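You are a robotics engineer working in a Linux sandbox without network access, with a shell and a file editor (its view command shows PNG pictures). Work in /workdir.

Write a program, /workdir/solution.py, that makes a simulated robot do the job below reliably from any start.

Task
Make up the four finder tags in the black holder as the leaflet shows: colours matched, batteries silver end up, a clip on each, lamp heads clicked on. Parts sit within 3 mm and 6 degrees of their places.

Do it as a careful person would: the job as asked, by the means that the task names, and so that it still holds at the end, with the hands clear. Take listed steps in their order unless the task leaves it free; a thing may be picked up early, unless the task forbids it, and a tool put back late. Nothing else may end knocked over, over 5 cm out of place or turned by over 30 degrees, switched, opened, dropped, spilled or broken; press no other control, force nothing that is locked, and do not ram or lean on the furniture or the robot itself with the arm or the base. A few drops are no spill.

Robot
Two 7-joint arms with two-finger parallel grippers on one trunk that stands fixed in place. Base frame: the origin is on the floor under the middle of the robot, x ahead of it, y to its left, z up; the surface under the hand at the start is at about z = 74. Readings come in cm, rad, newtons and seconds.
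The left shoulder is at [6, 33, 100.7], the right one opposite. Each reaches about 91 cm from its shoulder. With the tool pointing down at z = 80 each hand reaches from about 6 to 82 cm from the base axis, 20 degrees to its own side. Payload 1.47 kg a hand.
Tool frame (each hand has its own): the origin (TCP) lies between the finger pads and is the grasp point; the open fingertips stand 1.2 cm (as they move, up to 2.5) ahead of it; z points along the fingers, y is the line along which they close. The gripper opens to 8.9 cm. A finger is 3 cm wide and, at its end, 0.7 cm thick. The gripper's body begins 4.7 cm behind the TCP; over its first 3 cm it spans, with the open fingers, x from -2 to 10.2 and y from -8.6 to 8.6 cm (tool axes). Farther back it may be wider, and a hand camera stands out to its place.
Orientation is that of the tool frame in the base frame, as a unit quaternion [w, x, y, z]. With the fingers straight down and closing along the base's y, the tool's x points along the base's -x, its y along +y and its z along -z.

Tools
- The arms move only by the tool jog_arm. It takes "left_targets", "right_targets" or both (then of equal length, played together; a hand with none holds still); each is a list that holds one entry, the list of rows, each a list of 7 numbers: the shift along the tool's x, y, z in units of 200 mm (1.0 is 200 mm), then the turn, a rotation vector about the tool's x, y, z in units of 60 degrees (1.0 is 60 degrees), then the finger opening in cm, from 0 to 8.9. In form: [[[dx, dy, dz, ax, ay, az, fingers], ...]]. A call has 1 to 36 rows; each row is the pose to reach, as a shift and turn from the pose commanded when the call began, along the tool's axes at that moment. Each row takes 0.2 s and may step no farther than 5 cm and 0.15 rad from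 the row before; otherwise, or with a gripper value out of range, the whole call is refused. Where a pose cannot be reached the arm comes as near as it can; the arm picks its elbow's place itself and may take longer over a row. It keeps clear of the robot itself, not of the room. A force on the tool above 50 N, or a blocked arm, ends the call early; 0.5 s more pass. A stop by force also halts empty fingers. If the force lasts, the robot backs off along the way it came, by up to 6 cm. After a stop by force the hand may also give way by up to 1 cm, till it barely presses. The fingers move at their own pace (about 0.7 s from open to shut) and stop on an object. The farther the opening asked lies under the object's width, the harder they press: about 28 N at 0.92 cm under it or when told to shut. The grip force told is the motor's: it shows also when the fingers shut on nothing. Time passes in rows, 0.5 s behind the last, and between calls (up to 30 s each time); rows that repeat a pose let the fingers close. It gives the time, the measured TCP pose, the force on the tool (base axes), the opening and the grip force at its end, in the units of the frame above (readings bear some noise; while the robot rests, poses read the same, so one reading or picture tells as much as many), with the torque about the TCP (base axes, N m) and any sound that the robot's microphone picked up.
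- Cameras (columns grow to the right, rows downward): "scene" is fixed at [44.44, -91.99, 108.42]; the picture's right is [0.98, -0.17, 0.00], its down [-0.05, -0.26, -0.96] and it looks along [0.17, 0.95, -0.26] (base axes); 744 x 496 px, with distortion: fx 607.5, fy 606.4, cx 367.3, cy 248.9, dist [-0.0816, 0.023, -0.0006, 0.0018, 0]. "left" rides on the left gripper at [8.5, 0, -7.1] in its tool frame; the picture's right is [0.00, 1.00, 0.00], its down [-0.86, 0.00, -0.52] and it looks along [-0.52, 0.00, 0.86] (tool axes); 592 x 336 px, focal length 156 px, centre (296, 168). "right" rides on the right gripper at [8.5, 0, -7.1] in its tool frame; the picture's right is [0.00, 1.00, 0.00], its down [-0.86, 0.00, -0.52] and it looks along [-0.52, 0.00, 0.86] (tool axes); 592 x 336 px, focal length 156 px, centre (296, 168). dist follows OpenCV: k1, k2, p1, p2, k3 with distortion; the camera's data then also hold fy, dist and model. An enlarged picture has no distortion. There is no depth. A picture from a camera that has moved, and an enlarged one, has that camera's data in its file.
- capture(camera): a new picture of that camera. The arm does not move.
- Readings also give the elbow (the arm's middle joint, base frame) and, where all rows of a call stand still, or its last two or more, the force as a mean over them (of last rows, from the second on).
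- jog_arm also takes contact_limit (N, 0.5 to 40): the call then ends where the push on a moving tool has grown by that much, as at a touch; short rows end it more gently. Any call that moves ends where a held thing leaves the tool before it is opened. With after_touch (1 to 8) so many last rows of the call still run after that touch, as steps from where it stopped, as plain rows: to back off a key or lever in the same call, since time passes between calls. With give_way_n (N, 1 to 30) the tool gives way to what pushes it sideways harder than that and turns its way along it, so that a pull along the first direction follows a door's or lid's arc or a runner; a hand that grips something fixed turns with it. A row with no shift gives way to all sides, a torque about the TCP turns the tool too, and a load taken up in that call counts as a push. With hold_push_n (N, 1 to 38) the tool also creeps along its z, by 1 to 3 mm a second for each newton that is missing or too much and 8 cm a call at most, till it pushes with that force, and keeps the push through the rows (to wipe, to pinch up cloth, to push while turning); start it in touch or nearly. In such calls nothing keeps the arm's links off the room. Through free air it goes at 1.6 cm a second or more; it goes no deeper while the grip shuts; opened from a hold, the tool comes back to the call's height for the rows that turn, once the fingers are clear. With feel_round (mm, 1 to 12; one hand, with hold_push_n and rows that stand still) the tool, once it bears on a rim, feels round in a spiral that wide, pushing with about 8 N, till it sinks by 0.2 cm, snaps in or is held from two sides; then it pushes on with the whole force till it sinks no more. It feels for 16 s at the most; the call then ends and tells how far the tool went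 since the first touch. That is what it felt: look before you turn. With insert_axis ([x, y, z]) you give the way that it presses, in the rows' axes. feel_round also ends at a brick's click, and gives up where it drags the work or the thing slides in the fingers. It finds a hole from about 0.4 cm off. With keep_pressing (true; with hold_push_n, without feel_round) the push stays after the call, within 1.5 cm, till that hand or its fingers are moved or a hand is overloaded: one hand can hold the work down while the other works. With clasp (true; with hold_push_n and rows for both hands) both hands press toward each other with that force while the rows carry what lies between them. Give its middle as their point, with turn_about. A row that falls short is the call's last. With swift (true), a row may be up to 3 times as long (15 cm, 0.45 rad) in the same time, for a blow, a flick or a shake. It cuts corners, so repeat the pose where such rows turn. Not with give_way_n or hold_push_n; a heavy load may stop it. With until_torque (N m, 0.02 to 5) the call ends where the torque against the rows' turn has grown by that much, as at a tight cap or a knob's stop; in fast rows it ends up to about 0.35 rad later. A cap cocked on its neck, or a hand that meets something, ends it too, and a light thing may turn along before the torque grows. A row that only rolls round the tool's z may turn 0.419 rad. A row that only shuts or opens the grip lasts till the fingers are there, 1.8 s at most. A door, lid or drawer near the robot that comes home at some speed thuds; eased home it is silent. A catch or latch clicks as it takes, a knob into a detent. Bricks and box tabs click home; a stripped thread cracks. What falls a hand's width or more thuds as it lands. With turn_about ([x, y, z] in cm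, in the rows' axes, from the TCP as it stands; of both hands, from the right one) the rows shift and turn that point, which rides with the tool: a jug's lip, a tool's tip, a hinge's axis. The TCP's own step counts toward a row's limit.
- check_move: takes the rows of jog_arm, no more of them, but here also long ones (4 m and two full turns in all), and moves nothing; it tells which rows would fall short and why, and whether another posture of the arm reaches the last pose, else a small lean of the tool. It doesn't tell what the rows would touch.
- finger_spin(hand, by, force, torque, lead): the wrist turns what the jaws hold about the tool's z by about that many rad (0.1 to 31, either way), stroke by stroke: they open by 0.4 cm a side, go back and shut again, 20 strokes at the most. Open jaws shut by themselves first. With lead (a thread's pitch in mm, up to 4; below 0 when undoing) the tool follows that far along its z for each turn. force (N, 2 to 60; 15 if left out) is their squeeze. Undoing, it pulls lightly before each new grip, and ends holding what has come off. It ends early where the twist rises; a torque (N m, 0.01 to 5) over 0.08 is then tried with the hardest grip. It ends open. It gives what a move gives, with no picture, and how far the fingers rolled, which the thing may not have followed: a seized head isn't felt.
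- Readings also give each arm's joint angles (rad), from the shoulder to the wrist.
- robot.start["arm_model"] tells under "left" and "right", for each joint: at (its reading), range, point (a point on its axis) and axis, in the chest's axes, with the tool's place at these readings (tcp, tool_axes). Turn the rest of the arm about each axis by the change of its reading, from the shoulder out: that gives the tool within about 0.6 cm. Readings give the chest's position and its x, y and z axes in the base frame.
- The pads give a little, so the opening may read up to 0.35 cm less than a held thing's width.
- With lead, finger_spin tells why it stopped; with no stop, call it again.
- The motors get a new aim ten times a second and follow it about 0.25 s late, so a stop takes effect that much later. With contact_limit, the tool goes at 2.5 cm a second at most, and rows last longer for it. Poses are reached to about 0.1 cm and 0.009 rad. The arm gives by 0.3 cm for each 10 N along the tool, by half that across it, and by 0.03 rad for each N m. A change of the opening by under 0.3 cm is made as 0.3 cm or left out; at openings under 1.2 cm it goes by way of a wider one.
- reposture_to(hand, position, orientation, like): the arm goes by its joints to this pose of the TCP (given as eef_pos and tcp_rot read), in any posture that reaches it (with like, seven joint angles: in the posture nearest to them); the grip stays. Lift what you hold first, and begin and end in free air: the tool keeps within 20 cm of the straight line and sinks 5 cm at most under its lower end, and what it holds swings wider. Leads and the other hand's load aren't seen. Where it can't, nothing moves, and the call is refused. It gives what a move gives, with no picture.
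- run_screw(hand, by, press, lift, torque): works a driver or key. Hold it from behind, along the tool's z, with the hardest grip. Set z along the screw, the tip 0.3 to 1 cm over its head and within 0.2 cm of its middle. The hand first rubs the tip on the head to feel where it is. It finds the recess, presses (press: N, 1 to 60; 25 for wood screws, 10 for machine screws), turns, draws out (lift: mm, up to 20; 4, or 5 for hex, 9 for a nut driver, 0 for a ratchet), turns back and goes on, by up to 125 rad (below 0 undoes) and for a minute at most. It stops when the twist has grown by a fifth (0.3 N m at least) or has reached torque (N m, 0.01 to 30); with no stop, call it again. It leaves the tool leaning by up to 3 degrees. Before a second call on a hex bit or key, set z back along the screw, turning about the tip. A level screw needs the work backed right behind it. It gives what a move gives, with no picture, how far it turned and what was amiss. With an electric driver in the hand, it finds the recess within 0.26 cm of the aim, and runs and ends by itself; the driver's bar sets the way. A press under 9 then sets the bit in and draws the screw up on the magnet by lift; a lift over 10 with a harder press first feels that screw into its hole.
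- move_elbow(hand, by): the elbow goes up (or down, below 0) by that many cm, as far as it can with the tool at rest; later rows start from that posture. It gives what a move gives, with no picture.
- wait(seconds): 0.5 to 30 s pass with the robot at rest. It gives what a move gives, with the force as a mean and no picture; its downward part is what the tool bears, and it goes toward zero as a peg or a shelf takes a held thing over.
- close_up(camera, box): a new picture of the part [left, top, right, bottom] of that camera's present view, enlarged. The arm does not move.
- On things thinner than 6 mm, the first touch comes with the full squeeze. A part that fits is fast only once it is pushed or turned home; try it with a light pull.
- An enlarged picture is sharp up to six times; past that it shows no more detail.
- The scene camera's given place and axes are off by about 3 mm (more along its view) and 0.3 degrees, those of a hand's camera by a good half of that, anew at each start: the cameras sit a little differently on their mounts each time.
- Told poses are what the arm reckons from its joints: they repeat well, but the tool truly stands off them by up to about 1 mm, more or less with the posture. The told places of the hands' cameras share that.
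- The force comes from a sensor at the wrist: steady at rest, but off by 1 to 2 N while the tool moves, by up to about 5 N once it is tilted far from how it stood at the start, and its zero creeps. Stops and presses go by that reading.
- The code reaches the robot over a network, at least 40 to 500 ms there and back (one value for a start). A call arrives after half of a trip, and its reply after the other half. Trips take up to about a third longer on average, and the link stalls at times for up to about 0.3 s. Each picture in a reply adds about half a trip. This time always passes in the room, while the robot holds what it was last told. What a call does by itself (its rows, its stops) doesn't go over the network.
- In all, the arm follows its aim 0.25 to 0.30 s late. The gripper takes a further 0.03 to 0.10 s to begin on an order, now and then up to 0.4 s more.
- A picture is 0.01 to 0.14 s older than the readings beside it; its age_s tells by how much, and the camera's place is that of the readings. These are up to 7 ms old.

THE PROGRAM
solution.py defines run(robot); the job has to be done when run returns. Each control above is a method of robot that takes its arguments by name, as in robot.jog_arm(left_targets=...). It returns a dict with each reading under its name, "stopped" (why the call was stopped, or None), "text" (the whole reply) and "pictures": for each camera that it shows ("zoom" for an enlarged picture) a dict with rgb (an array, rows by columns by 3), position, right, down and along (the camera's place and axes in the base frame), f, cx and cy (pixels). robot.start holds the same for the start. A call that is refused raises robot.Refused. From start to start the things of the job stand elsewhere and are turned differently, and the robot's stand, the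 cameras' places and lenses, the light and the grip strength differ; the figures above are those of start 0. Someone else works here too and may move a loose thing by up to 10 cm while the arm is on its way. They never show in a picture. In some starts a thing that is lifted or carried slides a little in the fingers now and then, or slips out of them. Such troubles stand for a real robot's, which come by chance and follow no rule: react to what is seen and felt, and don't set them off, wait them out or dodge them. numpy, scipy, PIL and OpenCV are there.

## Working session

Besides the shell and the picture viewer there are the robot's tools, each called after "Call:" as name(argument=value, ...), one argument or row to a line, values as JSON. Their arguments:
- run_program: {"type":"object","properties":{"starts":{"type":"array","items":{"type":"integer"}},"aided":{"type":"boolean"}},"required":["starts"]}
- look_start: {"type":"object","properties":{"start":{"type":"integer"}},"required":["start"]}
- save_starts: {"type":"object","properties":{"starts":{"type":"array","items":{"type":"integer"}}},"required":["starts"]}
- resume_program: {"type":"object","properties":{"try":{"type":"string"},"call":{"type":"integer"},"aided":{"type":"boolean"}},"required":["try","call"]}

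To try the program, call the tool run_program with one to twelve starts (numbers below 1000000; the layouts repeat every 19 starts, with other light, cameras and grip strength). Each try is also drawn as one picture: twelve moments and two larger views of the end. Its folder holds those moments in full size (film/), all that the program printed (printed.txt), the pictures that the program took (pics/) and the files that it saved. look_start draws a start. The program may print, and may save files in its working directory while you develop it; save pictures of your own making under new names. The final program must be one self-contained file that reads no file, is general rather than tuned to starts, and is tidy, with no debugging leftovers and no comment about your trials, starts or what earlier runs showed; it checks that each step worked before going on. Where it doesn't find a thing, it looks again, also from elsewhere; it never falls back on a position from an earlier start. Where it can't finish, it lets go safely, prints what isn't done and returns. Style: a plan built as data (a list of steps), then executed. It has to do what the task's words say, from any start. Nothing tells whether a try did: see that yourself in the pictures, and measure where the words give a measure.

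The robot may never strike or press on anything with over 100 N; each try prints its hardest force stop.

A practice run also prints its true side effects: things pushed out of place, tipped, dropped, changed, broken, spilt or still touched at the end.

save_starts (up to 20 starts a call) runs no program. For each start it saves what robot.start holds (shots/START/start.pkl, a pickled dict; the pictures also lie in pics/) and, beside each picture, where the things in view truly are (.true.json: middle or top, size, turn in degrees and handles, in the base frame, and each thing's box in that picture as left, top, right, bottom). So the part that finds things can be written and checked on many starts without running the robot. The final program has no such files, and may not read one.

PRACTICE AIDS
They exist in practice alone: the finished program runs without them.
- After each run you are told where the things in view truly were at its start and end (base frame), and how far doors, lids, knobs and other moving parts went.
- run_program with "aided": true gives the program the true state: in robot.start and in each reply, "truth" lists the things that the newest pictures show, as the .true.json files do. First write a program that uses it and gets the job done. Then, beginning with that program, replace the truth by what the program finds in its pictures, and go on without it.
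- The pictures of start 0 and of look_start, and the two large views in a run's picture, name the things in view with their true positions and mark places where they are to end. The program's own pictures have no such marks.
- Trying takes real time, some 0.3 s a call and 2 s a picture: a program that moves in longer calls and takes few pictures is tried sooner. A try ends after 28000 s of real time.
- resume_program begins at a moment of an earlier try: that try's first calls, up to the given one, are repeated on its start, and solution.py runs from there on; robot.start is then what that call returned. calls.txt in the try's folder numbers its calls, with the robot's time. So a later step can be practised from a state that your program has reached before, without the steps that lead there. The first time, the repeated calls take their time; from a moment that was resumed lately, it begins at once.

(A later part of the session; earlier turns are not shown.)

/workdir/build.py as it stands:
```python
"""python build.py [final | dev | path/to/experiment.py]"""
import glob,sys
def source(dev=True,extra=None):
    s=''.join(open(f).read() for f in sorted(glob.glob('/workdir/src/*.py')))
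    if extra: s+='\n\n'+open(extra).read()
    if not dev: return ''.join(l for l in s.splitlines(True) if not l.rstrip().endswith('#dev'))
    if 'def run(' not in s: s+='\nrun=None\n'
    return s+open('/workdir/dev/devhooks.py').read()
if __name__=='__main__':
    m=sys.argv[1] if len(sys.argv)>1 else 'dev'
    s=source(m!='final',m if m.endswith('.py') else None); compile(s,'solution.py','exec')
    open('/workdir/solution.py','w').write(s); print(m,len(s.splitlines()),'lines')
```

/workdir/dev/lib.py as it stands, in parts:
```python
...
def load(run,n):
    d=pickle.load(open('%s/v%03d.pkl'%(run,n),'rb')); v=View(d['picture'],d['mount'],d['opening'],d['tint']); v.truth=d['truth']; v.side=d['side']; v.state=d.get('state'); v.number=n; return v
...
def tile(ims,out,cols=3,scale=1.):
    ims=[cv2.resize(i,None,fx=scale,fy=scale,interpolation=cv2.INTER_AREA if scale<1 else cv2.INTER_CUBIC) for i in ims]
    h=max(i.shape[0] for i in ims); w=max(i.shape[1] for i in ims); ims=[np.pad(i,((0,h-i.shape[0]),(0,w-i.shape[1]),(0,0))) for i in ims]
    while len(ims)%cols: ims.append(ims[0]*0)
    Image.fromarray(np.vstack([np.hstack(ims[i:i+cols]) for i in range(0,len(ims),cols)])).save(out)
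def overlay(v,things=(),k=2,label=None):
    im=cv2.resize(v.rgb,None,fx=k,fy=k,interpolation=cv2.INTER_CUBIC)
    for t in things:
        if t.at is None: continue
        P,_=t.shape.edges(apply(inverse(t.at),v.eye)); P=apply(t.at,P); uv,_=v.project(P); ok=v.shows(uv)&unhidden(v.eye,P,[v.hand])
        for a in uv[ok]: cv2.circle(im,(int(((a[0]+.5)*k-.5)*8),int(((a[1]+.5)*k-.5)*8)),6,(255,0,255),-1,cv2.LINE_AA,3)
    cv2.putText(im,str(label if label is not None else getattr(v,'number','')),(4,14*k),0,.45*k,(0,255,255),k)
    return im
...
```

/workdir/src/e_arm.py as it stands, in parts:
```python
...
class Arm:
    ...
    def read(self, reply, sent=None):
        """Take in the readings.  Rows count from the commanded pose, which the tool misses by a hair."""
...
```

```bash
cd /workdir; grep -n 'MOVE red red lamp head' runs/043_start182/log.txt; awk '/MOVE red red lamp head/{f=1} f' runs/043_start182/log.txt | cut -c1-230 | head -150
```

```text
649:MOVE red red lamp head right fit 4.184 [46.29 -30.81 77.23]z[-0.083 -0.185 -0.979]x[0.401 0.894 -0.202] lean 80.000 0.900 spin 0.000
692:MOVE red red lamp head right fit 3.910 [55.22 -25.49 77.21]z[0.029 0.206 -0.978]x[-0.138 -0.968 -0.209] lean 80.000 0.900 spin 0.000
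MOVE red red lamp head right fit 4.184 [46.29 -30.81 77.23]z[-0.083 -0.185 -0.979]x[0.401 0.894 -0.202] lean 80.000 0.900 spin 0.000
   #388 jog r 8  t 792.400 [46.2, -30.77, 81.76] w 3.350 g 0.000 F [-0.1, -0.5, 0.5] q [0.34, 0.11, -0.21, 2.38, -0.22, 0.78, -0.86]  
   view 149 f 156
   view 150 f 620
track red lamp head 0.855 145.212 [0.046 -0.067 0.026] 0.892
   #391 jog r 2  t 794.100 [46.32, -30.8, 81.24] w 3.350 g 0.100 F [-0.5, -0.4, 0.5] q [0.34, 0.13, -0.21, 2.37, -0.22, 0.77, -0.83]  
   #392 jog r 11 {'contact_limit': 6} t 797.000 [46.32, -30.78, 77.26] w 3.350 g 0.100 F [-0.7, -0.5, 0.5] q [0.34, 0.23, -0.21, 2.39, -0.22, 0.66, -0.82]  
   view 151 f 498
track red lamp head 0.802 139.556 [-0.009 -0.037 -0.002] 0.053
   #394 jog r 2  t 798.700 [46.33, -30.79, 77.28] w 2.570 g 25.000 F [-0.4, -0.6, 0.8] q [0.33, 0.23, -0.21, 2.38, -0.21, 0.66, -0.83]  
   view 152 f 515
load red lamp head 0.583 140.596 [0.053 0.009 -0.046] [0.060 0.124 0.593] 
  setting 3.074 10
  stand off [0.000 0.000 3.000] 5.433
   #396 jog r 27  t 801.300 [48.41, -22.48, 82.8] w 1.560 g 0.100 F [-0.1, -0.8, 0.4] q [0.55, 0.25, -0.14, 2.17, -0.44, 0.98, -0.11] stopped in row 7 (right hand): the held thing left the tool; the commanded pose is now the measu
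TROUBLE the right arm was stopped: stopped in row 7 (right hand): the held thing left the tool; the commanded pose is now the measured one 
   #397 jog r 2  t 802.400 [48.4, -22.46, 82.79] w 1.560 g 0.100 F [-0.6, -0.9, 0.2] q [0.55, 0.25, -0.14, 2.17, -0.43, 0.98, -0.12]  
   #398 jog r 2  t 803.700 [48.4, -22.46, 82.79] w 3.350 g 0.100 F [-0.5, -0.7, 0.1] q [0.55, 0.25, -0.14, 2.17, -0.43, 0.98, -0.12]  
   #399 jog r 3  t 805.100 [48.4, -22.4, 86.77] w 3.350 g 0.000 F [-0.4, -0.9, 0.3] q [0.55, 0.17, -0.13, 2.14, -0.42, 1.08, -0.15]  
   #400 jog r 3  t 806.700 [48.35, -22.36, 93.37] w 3.350 g 0.100 F [-0.5, -0.5, -0.3] q [0.55, 0.08, -0.12, 2.06, -0.4, 1.24, -0.21]  
   #401 rep r 0  t 808.600 [36.6, -31.76, 100.75] w 3.350 g 0.100 F [-0.3, -0.3, 0.5] q [0.04, -0.72, 0.0, 2.57, -0.01, 1.15, 0.05]  
   #402 jog r 3  t 810.000 [36.59, -31.71, 95.77] w 3.350 g 0.100 F [-0.4, -0.7, 0.4] q [0.04, -0.69, 0.0, 2.7, -0.01, 1.0, 0.05]  
   view 153 f 285
   #404 rep r 0  t 812.300 [36.59, -17.73, 100.78] w 3.350 g 0.100 F [-0.5, -0.9, 0.6] q [0.52, -0.56, -0.01, 2.47, -0.09, 1.12, 0.54]  
   #405 jog r 3  t 813.600 [36.61, -17.83, 95.72] w 3.350 g 0.100 F [0.0, -0.5, 0.8] q [0.51, -0.53, -0.01, 2.6, -0.09, 0.95, 0.55]  
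   view 154 f 287
  weak green lamp head -0.947 72
lost green lamp head
find red lamp head [56.88 -23.47 75.23] 0.479
find red lamp head [47.39 7.662 77.09] 0.176
   #407 jog r 7  t 817.500 [54.44, -23.2, 89.74] w 3.350 g 0.100 F [-0.5, -0.6, -0.2] q [0.36, 0.39, -0.22, 1.72, 0.13, 1.34, 0.1]  
   view 155 f 639
   #409 jog r 7  t 820.500 [47.07, -22.11, 86.15] w 3.350 g 0.100 F [-0.2, -0.5, 0.3] q [0.45, -0.12, -0.16, 2.59, -0.52, 0.43, 0.72]  
   view 156 f 674
inspect red lamp head 0.615 [55.63 -22.60 75.31]z[-0.141 -0.989 -0.036]x[-0.005 -0.035 0.999]
find green lamp head [55.83 -25.57 75.23] 0.661
find green lamp head [47.39 7.662 77.09] 0.176
   #411 jog r 7  t 825.300 [53.79, -25.23, 89.72] w 3.350 g 0.000 F [-0.4, -0.6, 0.3] q [0.36, 0.35, -0.25, 1.77, 0.12, 1.33, 0.06]  
   view 157 f 645
   #413 jog r 7  t 828.200 [46.39, -24.19, 86.04] w 3.350 g 0.100 F [-0.3, -0.8, 0.5] q [0.41, -0.16, -0.18, 2.64, -0.51, 0.4, 0.66]  
   view 158 f 673
inspect green lamp head 0.274 [55.13 -25.39 73.97]z[-0.011 0.016 1.000]x[0.998 -0.053 0.012]
lost green lamp head
MOVE red red lamp head right fit 3.910 [55.22 -25.49 77.21]z[0.029 0.206 -0.978]x[-0.138 -0.968 -0.209] lean 80.000 0.900 spin 0.000
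   #415 jog r 18  t 838.700 [55.23, -25.43, 81.69] w 3.350 g 0.100 F [-0.1, -1.1, 0.4] q [0.36, 0.3, -0.28, 2.15, 0.46, 0.7, 1.46]  
   view 159 f 156
  weak red lamp head 0.125 36
   view 160 f 695
track red lamp head 0.772 146.000 [0.007 0.020 0.036] 0.010
   #418 jog r 2  t 840.600 [55.21, -25.42, 81.21] w 3.350 g 0.100 F [-0.2, -0.8, 0.0] q [0.36, 0.31, -0.27, 2.15, 0.46, 0.69, 1.45]  
   #419 jog r 11 {'contact_limit': 6} t 843.600 [55.25, -25.39, 77.18] w 3.350 g 0.100 F [-0.2, -0.4, -0.1] q [0.33, 0.4, -0.23, 2.15, 0.54, 0.61, 1.38]  
   view 161 f 548
track red lamp head 0.794 140.668 [-0.011 -0.006 0.012] 0.102
   #421 jog r 2  t 845.400 [55.26, -25.4, 77.22] w 2.540 g 23.900 F [0.0, -0.6, 0.0] q [0.33, 0.4, -0.23, 2.15, 0.54, 0.61, 1.38]  
   view 162 f 569
load red lamp head 0.640 137.451 [0.025 0.005 -0.038] [0.032 0.232 0.310] 
  setting 2.552 9
  stand off [0.000 0.000 3.000] 5.189
   #423 jog r 24  t 852.100 [55.73, 6.73, 88.61] w 2.540 g 24.000 F [-0.2, -1.1, 0.4] q [1.32, 1.06, -0.44, 1.23, -0.95, 1.5, 2.18]  
   view 163 f 475
load red lamp head 0.575 127.369 [-0.028 0.004 0.017] [-0.013 -0.146 -0.136] 
   view 164 f 603
base red barrel 0.726 62.371 [-0.018 0.033 0.011] [-1.601 0.741]
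  setting 2.451 9
   #426 jog r 3  t 858.300 [55.63, 6.83, 85.63] w 2.540 g 23.800 F [-0.5, -0.8, 0.1] q [1.32, 1.13, -0.44, 1.18, -0.94, 1.5, 2.22]  
   #427 jog r 7 {'contact_limit': 4} t 860.500 [55.64, 6.81, 84.24] w 2.540 g 24.500 F [-0.2, -0.9, 0.2] q [1.31, 1.16, -0.43, 1.17, -0.94, 1.5, 2.23]  
   view 165 f 450
load red lamp head 0.564 129.641 [-0.007 -0.006 0.006] [0.009 0.026 0.092] 
base red barrel 0.974 6.672 [0.020 0.014 0.000] [-1.437 0.911]
   #429 jog r 2  t 862.900 [55.64, 6.8, 84.25] w 2.540 g 24.100 F [-0.4, -1.3, 0.3] q [1.31, 1.16, -0.43, 1.17, -0.94, 1.49, 2.23]  
   #430 jog r 1  t 863.900 [55.74, 6.71, 84.23] w 2.540 g 24.500 F [-0.1, -1.0, 0.4] q [1.31, 1.16, -0.43, 1.18, -0.94, 1.49, 2.23]  
   #431 jog r 1  t 864.800 [55.55, 6.72, 84.24] w 2.540 g 23.900 F [-0.2, -1.2, 0.1] q [1.31, 1.15, -0.43, 1.18, -0.94, 1.49, 2.23]  
   #432 jog r 1  t 865.700 [55.66, 6.79, 84.23] w 2.540 g 23.900 F [-0.5, -1.3, 0.0] q [1.31, 1.16, -0.43, 1.17, -0.94, 1.49, 2.23]  
  start error (0, 0) [-0.003 0.039 1.064] 0.286
   #433 jog r 15 {'contact_limit': 4} t 869.500 [55.68, 6.78, 83.22] w 2.540 g 24.800 F [-0.1, -1.0, 1.5] q [1.3, 1.18, -0.43, 1.16, -0.93, 1.49, 2.24] stopped in row 15 (right hand): the force on the tool changed by as much as wa
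  short [-0.011 0.035 0.053]
   #434 jog r 2  t 870.800 [55.68, 6.78, 83.22] w 3.350 g 0.100 F [0.1, -1.1, 0.6] q [1.3, 1.18, -0.43, 1.16, -0.93, 1.49, 2.24]  
   #435 jog r 6  t 872.800 [55.6, 6.82, 88.74] w 3.350 g 0.100 F [-0.1, -1.2, 0.1] q [1.33, 1.06, -0.45, 1.22, -0.95, 1.5, 2.18]  
   view 166 f 503
verify red lamp head 0.075 [0.059 0.003 0.061] 
   #437 jog r 11  t 877.400 [44.98, 5.39, 88.5] w 3.350 g 0.100 F [-0.3, -0.7, -0.1] q [1.19, 0.2, -0.32, 2.21, -1.01, 0.53, 1.74]  
   view 167 f 529
   #439 jog r 3  t 880.200 [44.95, 5.37, 92.78] w 3.350 g 0.100 F [-0.4, -0.8, 0.5] q [1.19, 0.11, -0.29, 2.19, -0.92, 0.61, 1.62]  
   #440 rep r 0  t 882.700 [57.58, 5.37, 98.25] w 3.350 g 0.100 F [-0.3, -1.1, 0.4] q [0.6, 0.76, 0.02, 0.88, 0.04, 1.58, 0.62]  
   #441 jog r 3  t 884.100 [57.65, 5.35, 93.11] w 3.350 g 0.100 F [-0.1, -0.4, -0.1] q [0.6, 0.74, 0.02, 1.06, 0.04, 1.42, 0.62]  
   view 168 f 643
verify red lamp head 0.269 [0.010 0.013 0.054] 
lost red lamp head
TROUBLE the lamp head does not sit in the red tag 
   #443 jog r 5  t 888.500 [46.67, -1.72, 95.79] w 3.350 g 0.000 F [-0.5, -0.8, 0.1] q [0.68, 0.08, 0.01, 2.01, -0.11, 0.95, 0.75]  
   view 169 f 288
   #445 jog r 5  t 891.100 [46.69, 12.39, 95.73] w 3.350 g 0.100 F [-0.3, -0.6, 0.4] q [0.81, 0.42, 0.08, 1.55, -0.16, 1.1, 0.95]  
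   view 170 f 287
find red lamp head [46.29 -14.01 75.23] 0.199
find red lamp head [46.31 -16.77 75.76] 0.247
find green lamp head [46.29 -14.01 75.23] 0.199
find green lamp head [46.31 -16.77 75.76] 0.247
   #447 jog r 4  t 898.500 [52.16, 22.03, 93.98] w 3.350 g 0.000 F [-0.2, -1.1, 0.2] q [0.97, 0.74, -0.0, 1.16, -0.39, 1.03, 1.13]  
   view 171 f 325
   #449 jog r 6  t 901.400 [33.57, 21.94, 95.71] w 3.350 g 0.000 F [-0.2, -0.6, 0.3] q [1.05, 0.46, 0.13, 1.48, -0.21, 1.16, 1.24]  
   view 172 f 259
   #451 jog r 9  t 905.100 [49.68, -1.06, 95.76] w 3.350 g 0.100 F [-0.5, -0.7, 0.5] q [0.67, 0.16, -0.01, 1.9, -0.1, 0.97, 0.72]  
   view 173 f 258
   #453 jog r 6  t 907.800 [33.57, -1.07, 95.74] w 3.350 g 0.000 F [-0.2, -0.6, 0.7] q [0.84, -0.21, 0.07, 2.31, -0.12, 0.95, 0.97]  
   view 174 f 256
   #455 rep r 0  t 910.400 [33.66, -24.13, 100.76] w 3.350 g 0.000 F [-1.1, -0.6, 0.0] q [0.35, -0.78, -0.01, 2.6, -0.06, 1.18, 0.36]  
   #456 jog r 3  t 911.800 [33.58, -24.01, 95.82] w 3.350 g 0.100 F [-0.3, -0.8, 0.4] q [0.35, -0.75, -0.0, 2.73, -0.06, 1.04, 0.38]  
   view 175 f 256
   #458 jog r 6  t 914.800 [49.64, -24.04, 95.77] w 3.350 g 0.100 F [0.0, -0.9, 0.6] q [0.3, -0.16, -0.09, 2.28, -0.06, 0.89, 0.25]  
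   view 176 f 255
   #460 rep r 0  t 931.700 [52.17, 21.96, 100.72] w 3.350 g 0.000 F [-0.4, -0.7, 0.2] q [0.99, 0.73, -0.03, 0.99, -0.35, 1.21, 1.06]  
   #461 jog r 3  t 933.100 [52.1, 21.99, 94.04] w 3.350 g 0.000 F [-0.2, -0.9, 0.0] q [0.99, 0.73, -0.04, 1.17, -0.38, 1.03, 1.13]  
   view 177 f 328
   #463 jog r 6  t 936.000 [33.51, 22.02, 95.82] w 3.350 g 0.000 F [-0.6, -0.9, 0.4] q [1.07, 0.46, 0.11, 1.47, -0.19, 1.16, 1.23]  
   view 178 f 257
   #465 jog r 9  t 939.500 [49.61, -1.07, 95.74] w 3.350 g 0.000 F [-0.1, -0.6, 0.5] q [0.7, 0.16, -0.04, 1.9, -0.09, 0.97, 0.7]  
   view 179 f 256
   #467 jog r 6  t 942.400 [33.57, -1.08, 95.79] w 3.350 g 0.100 F [0.0, -0.6, 0.5] q [0.8, -0.21, 0.1, 2.32, -0.1, 0.95, 0.96]  
   view 180 f 256
   #469 rep r 0  t 945.300 [33.58, -24.07, 100.79] w 3.350 g 0.100 F [-0.1, -0.5, 0.6] q [0.35, -0.78, -0.0, 2.6, -0.05, 1.19, 0.36]  
   #470 jog r 3  t 946.800 [33.66, -24.04, 95.78] w 3.350 g 0.100 F [-0.3, -0.7, 0.6] q [0.35, -0.75, 0.0, 2.73, -0.06, 1.03, 0.38]  
   view 181 f 256
   #472 jog r 6  t 949.700 [49.73, -24.09, 95.74] w 3.350 g 0.100 F [-0.6, -0.6, 0.3] q [0.3, -0.16, -0.08, 2.28, -0.06, 0.89, 0.26]  
   view 182 f 256
   #474 rep r 0  t 963.100 [46.59, 8.05, 100.74] w 3.350 g 0.200 F [-0.2, -0.5, -0.1] q [0.82, 0.27, 0.02, 1.61, -0.12, 1.17, 0.88]  
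   #475 jog r 3  t 964.500 [46.56, 7.92, 95.7] w 3.350 g 0.000 F [-0.4, -0.4, 0.4] q [0.81, 0.29, 0.02, 1.73, -0.12, 1.03, 0.88]  
   view 183 f 255
   #477 jog r 6  t 967.500 [30.55, 7.91, 95.81] w 3.350 g 0.000 F [-0.2, -0.6, 0.1] q [0.94, -0.02, 0.14, 2.11, -0.14, 0.98, 1.15]  
   view 184 f 256
   #479 rep r 0  t 970.400 [46.59, -15.04, 100.85] w 3.350 g 0.000 F [0.3, -0.3, 0.5] q [0.45, -0.2, -0.0, 2.17, -0.07, 1.05, 0.48]  
   #480 jog r 3  t 971.800 [46.64, -14.99, 95.69] w 3.350 g 0.000 F [-0.5, -0.5, 0.2] q [0.44, -0.16, 0.0, 2.28, -0.08, 0.89, 0.49]  
   view 185 f 257
   #482 jog r 6  t 974.800 [30.6, -15.14, 95.67] w 3.350 g 0.000 F [-0.5, -0.7, -0.1] q [0.54, -0.68, 0.14, 2.68, 0.0, 1.02, 0.65]  
   view 186 f 257
   #484 rep r 0  t 977.800 [35.36, -38.09, 101.88] w 3.350 g 0.000 F [-0.6, -0.7, 0.3] q [-0.16, -0.56, -0.01, 2.39, -0.01, 1.38, -0.16]  
   #485 jog r 3  t 979.300 [35.25, -38.08, 96.75] w 3.350 g 0.000 F [-0.5, -0.4, 0.5] q [-0.15, -0.55, -0.01, 2.52, -0.02, 1.23, -0.16]  
   view 187 f 225
   #487 jog r 4  t 981.700 [46.6, -38.04, 95.67] w 3.350 g 0.000 F [-0.5, -0.3, 0.7] q [-0.13, -0.28, -0.0, 2.4, 0.02, 0.89, -0.14]  
   view 188 f 253
find red lamp head [26.81 -17.12 75.23] 0.292
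find red lamp head [26.81 -25.17 75.23] 0.284
find red lamp head [26.81 -22.72 75.23] 0.297
find red lamp head [26.81 -12.57 75.23] 0.294
find red lamp head [26.81 -20.27 75.23] 0.272
find red lamp head [26.81 -9.065 75.23] 0.282
find red lamp head [26.81 -4.865 75.23] 0.287
find red lamp head [26.81 3.185 75.23] 0.275
find green lamp head [26.81 -17.12 75.23] 0.292
find green lamp head [26.81 -25.17 75.23] 0.284
find green lamp head [26.81 -22.72 75.23] 0.297
```

```bash
cd /workdir; tail -32 runs/043_start183/log.txt | cut -c1-230; ls runs/043_start183 | grep -v pkl; cat dev/t11.py; cat runs/043_start183/printed.txt
```

```text
   #458 jog l 6  t 867.300 [55.09, -18.84, 88.77] w 3.410 g 0.100 F [2.6, 0.5, 0.4] q [1.85, 1.52, -1.34, 1.42, -0.06, 0.7, 1.66]  
   view 166 f 600
verify blue lamp head 0.728 [0.028 0.026 -0.044] 
   #460 jog l 3  t 869.700 [55.1, -18.88, 93.93] w 3.410 g 0.000 F [2.7, 0.6, 0.3] q [1.86, 1.44, -1.38, 1.44, -0.08, 0.71, 1.59]  
   #461 rep l 0  t 874.200 [24.95, 55.0, 102.1] w 3.410 g 0.000 F [-0.5, 0.5, 0.1] q [-0.86, -0.65, 0.0, 2.46, 0.0, 1.34, -0.86]  
   #462 rep r 0  t 877.500 [56.96, -18.39, 107.02] w 3.430 g 0.100 F [-0.2, 0.4, -0.2] q [0.27, 0.18, 0.01, 1.52, -0.0, 1.44, -0.24]  
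   #463 jog r 6  t 880.200 [57.05, -18.29, 88.04] w 0.000 g 20.200 F [0.0, 0.1, -0.3] q [0.26, 0.3, 0.02, 1.92, -0.01, 0.92, -0.24]  
   #464 jog r 13 {'contact_limit': 3} t 882.700 [57.05, -18.26, 87.19] w 0.000 g 19.600 F [-0.4, 0.2, 1.0] q [0.26, 0.31, 0.02, 1.93, -0.01, 0.9, -0.24] stopped in row 9 (right hand): the force on the tool changed by as much as wa
   #465 jog r 2  t 883.800 [57.1, -18.28, 87.17] w 0.000 g 22.400 F [-0.2, 0.0, 4.8] q [0.26, 0.31, 0.02, 1.94, -0.01, 0.9, -0.24]  
   #466 jog r 2  t 885.000 [57.13, -18.22, 87.16] w 0.000 g 21.800 F [-0.4, -0.1, 9.7] q [0.26, 0.31, 0.02, 1.93, -0.01, 0.9, -0.24]  
   #467 jog r 2  t 886.100 [57.15, -18.3, 87.11] w 0.000 g 22.500 F [-0.5, -0.2, 13.7] q [0.26, 0.31, 0.02, 1.94, -0.0, 0.89, -0.24]  
   #468 jog r 2  t 887.100 [57.11, -18.22, 87.03] w 0.000 g 22.200 F [-0.2, 0.2, 16.6] q [0.26, 0.31, 0.02, 1.93, -0.01, 0.9, -0.24]  heard: snap
  pressed down True [-0.200 0.200 16.60] [0.102 0.087 0.029] [57.08 -18.32 87.01]z[0.000 0.000 -1.000]x[0.866 0.500 0.000]
   #469 jog r 8  t 889.400 [56.72, -18.33, 91.8] w 0.000 g 20.100 F [-0.5, 0.2, -0.2] q [0.26, 0.25, 0.03, 1.87, -0.0, 1.04, -0.24]  
   view 167 f 632
verify blue lamp head 0.686 [0.179 0.056 0.016] 
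   #471 jog r 2  t 892.200 [56.81, -18.3, 94.39] w 0.000 g 19.900 F [-0.5, 0.0, 0.1] q [0.26, 0.22, 0.03, 1.83, -0.0, 1.1, -0.24]  
   #472 rep r 0  t 895.200 [44.87, 0.27, 99.37] w 0.000 g 19.900 F [-0.6, 0.4, 0.5] q [0.79, -0.13, 0.06, 2.28, -0.81, 0.69, 1.41]  
   #473 jog r 5  t 897.000 [44.97, 0.23, 84.9] w 0.000 g 19.800 F [-0.7, 0.3, 0.6] q [0.74, 0.16, 0.04, 2.34, -1.3, 0.47, 1.93]  
   view 168 f 514
  tail 0 13.630 13.630
verify clip 0.633 [0.010 0.076 -0.162] 0.764
   #475 jog r 2  t 901.100 [44.67, 0.21, 84.82] w 0.000 g 20.200 F [-0.8, 0.5, 0.2] q [0.75, 0.16, 0.05, 2.34, -1.31, 0.48, 1.94]  
   view 169 f 565
   #477 jog r 11  t 905.500 [57.34, 0.17, 89.5] w 0.000 g 19.500 F [-0.1, 0.3, -0.1] q [0.39, 0.63, 0.23, 1.37, -0.08, 1.24, 0.61]  
   view 170 f 683
  tail 0 27.413 27.413
verify clip 0.692 [0.027 0.089 0.455] 0.842
HOPELESS the clip does not sit in the red tag
   #480 jog r 3  t 912.200 [57.27, 0.16, 94.38] w 0.000 g 19.700 F [-0.3, 0.0, -0.3] q [0.39, 0.6, 0.24, 1.28, -0.08, 1.37, 0.61]  
   #481 jog r 8  t 915.300 [37.76, -9.06, 98.99] w 0.000 g 20.100 F [-0.3, 0.3, 0.2] q [0.43, -0.57, 0.35, 2.65, -0.34, 0.64, 1.0]  
real seconds 1845.557 cpu 262.799
calls.txt
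film
film.png
ground.npz
log.txt
pics
printed.txt
solution.py
exec(open('/workdir/dev/lib.py').read())
def offline(run,n):
    global RESUME; RESUME=run
    class R: start=pickle.load(open('/workdir/runs/%s/start.pkl'%run,'rb')); now=start; Refused=Exception
    return restore(R,n)
the clip does not sit in the red tag
Not done: clip of the red tag
cut by the dev guard
```

```bash
cd /workdir; cat > /tmp/a.py <<'E'
exec(open('/workdir/dev/t11.py').read())
run='043_start182'
ims=[]
for n in (153,154,155,156,158,168):
    v=load('runs/'+run,n)
    ims.append(overlay(v,[],k=1))
tile(ims,'tmp/show.png',cols=2)
E
python /tmp/a.py; cat dev/lib.py | head -80
```

```text
import sys,glob,pickle; sys.path.insert(0,'/workdir')
import build; exec(build.source())
from PIL import Image
def load(run,n):
    d=pickle.load(open('%s/v%03d.pkl'%(run,n),'rb')); v=View(d['picture'],d['mount'],d['opening'],d['tint']); v.truth=d['truth']; v.side=d['side']; v.state=d.get('state'); v.number=n; return v
PAL=np.array([(200,200,180),(255,255,255),(30,30,30),(150,100,50),(255,0,0),(255,255,0),(0,200,0),(0,0,255)],np.uint8)
def tile(ims,out,cols=3,scale=1.):
    ims=[cv2.resize(i,None,fx=scale,fy=scale,interpolation=cv2.INTER_AREA if scale<1 else cv2.INTER_CUBIC) for i in ims]
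    h=max(i.shape[0] for i in ims); w=max(i.shape[1] for i in ims); ims=[np.pad(i,((0,h-i.shape[0]),(0,w-i.shape[1]),(0,0))) for i in ims]
    while len(ims)%cols: ims.append(ims[0]*0)
    Image.fromarray(np.vstack([np.hstack(ims[i:i+cols]) for i in range(0,len(ims),cols)])).save(out)
def overlay(v,things=(),k=2,label=None):
    im=cv2.resize(v.rgb,None,fx=k,fy=k,interpolation=cv2.INTER_CUBIC)
    for t in things:
        if t.at is None: continue
        P,_=t.shape.edges(apply(inverse(t.at),v.eye)); P=apply(t.at,P); uv,_=v.project(P); ok=v.shows(uv)&unhidden(v.eye,P,[v.hand])
        for a in uv[ok]: cv2.circle(im,(int(((a[0]+.5)*k-.5)*8),int(((a[1]+.5)*k-.5)*8)),6,(255,0,255),-1,cv2.LINE_AA,3)
    cv2.putText(im,str(label if label is not None else getattr(v,'number','')),(4,14*k),0,.45*k,(0,255,255),k)
    return im
NAMES=[('holder',HOLDER,None),('battery rack',RACK,None),('peg board',PEG_BOARD,None)]+[(c+' '+k.name,k.shape,c) for k in (BARRELS,HEADS) for c in COLOURS]+[(k.name,k.shape,None) for k in (BATTERIES,CLIPS) for c in COLOURS]
def world(v):
    T=[Thing(n,s,c,at) for (n,s,c),at in zip(NAMES,v.state['at'])]
    for t,g in zip(T,v.state['tag']): t.tag=g
    L=v.state['load']; ld=None
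    if L: ld=T[3+L[0]]; ld.at=v.tool@L[1]; ld.held=L[1]; ld.width=L[2]
    return T,ld
```

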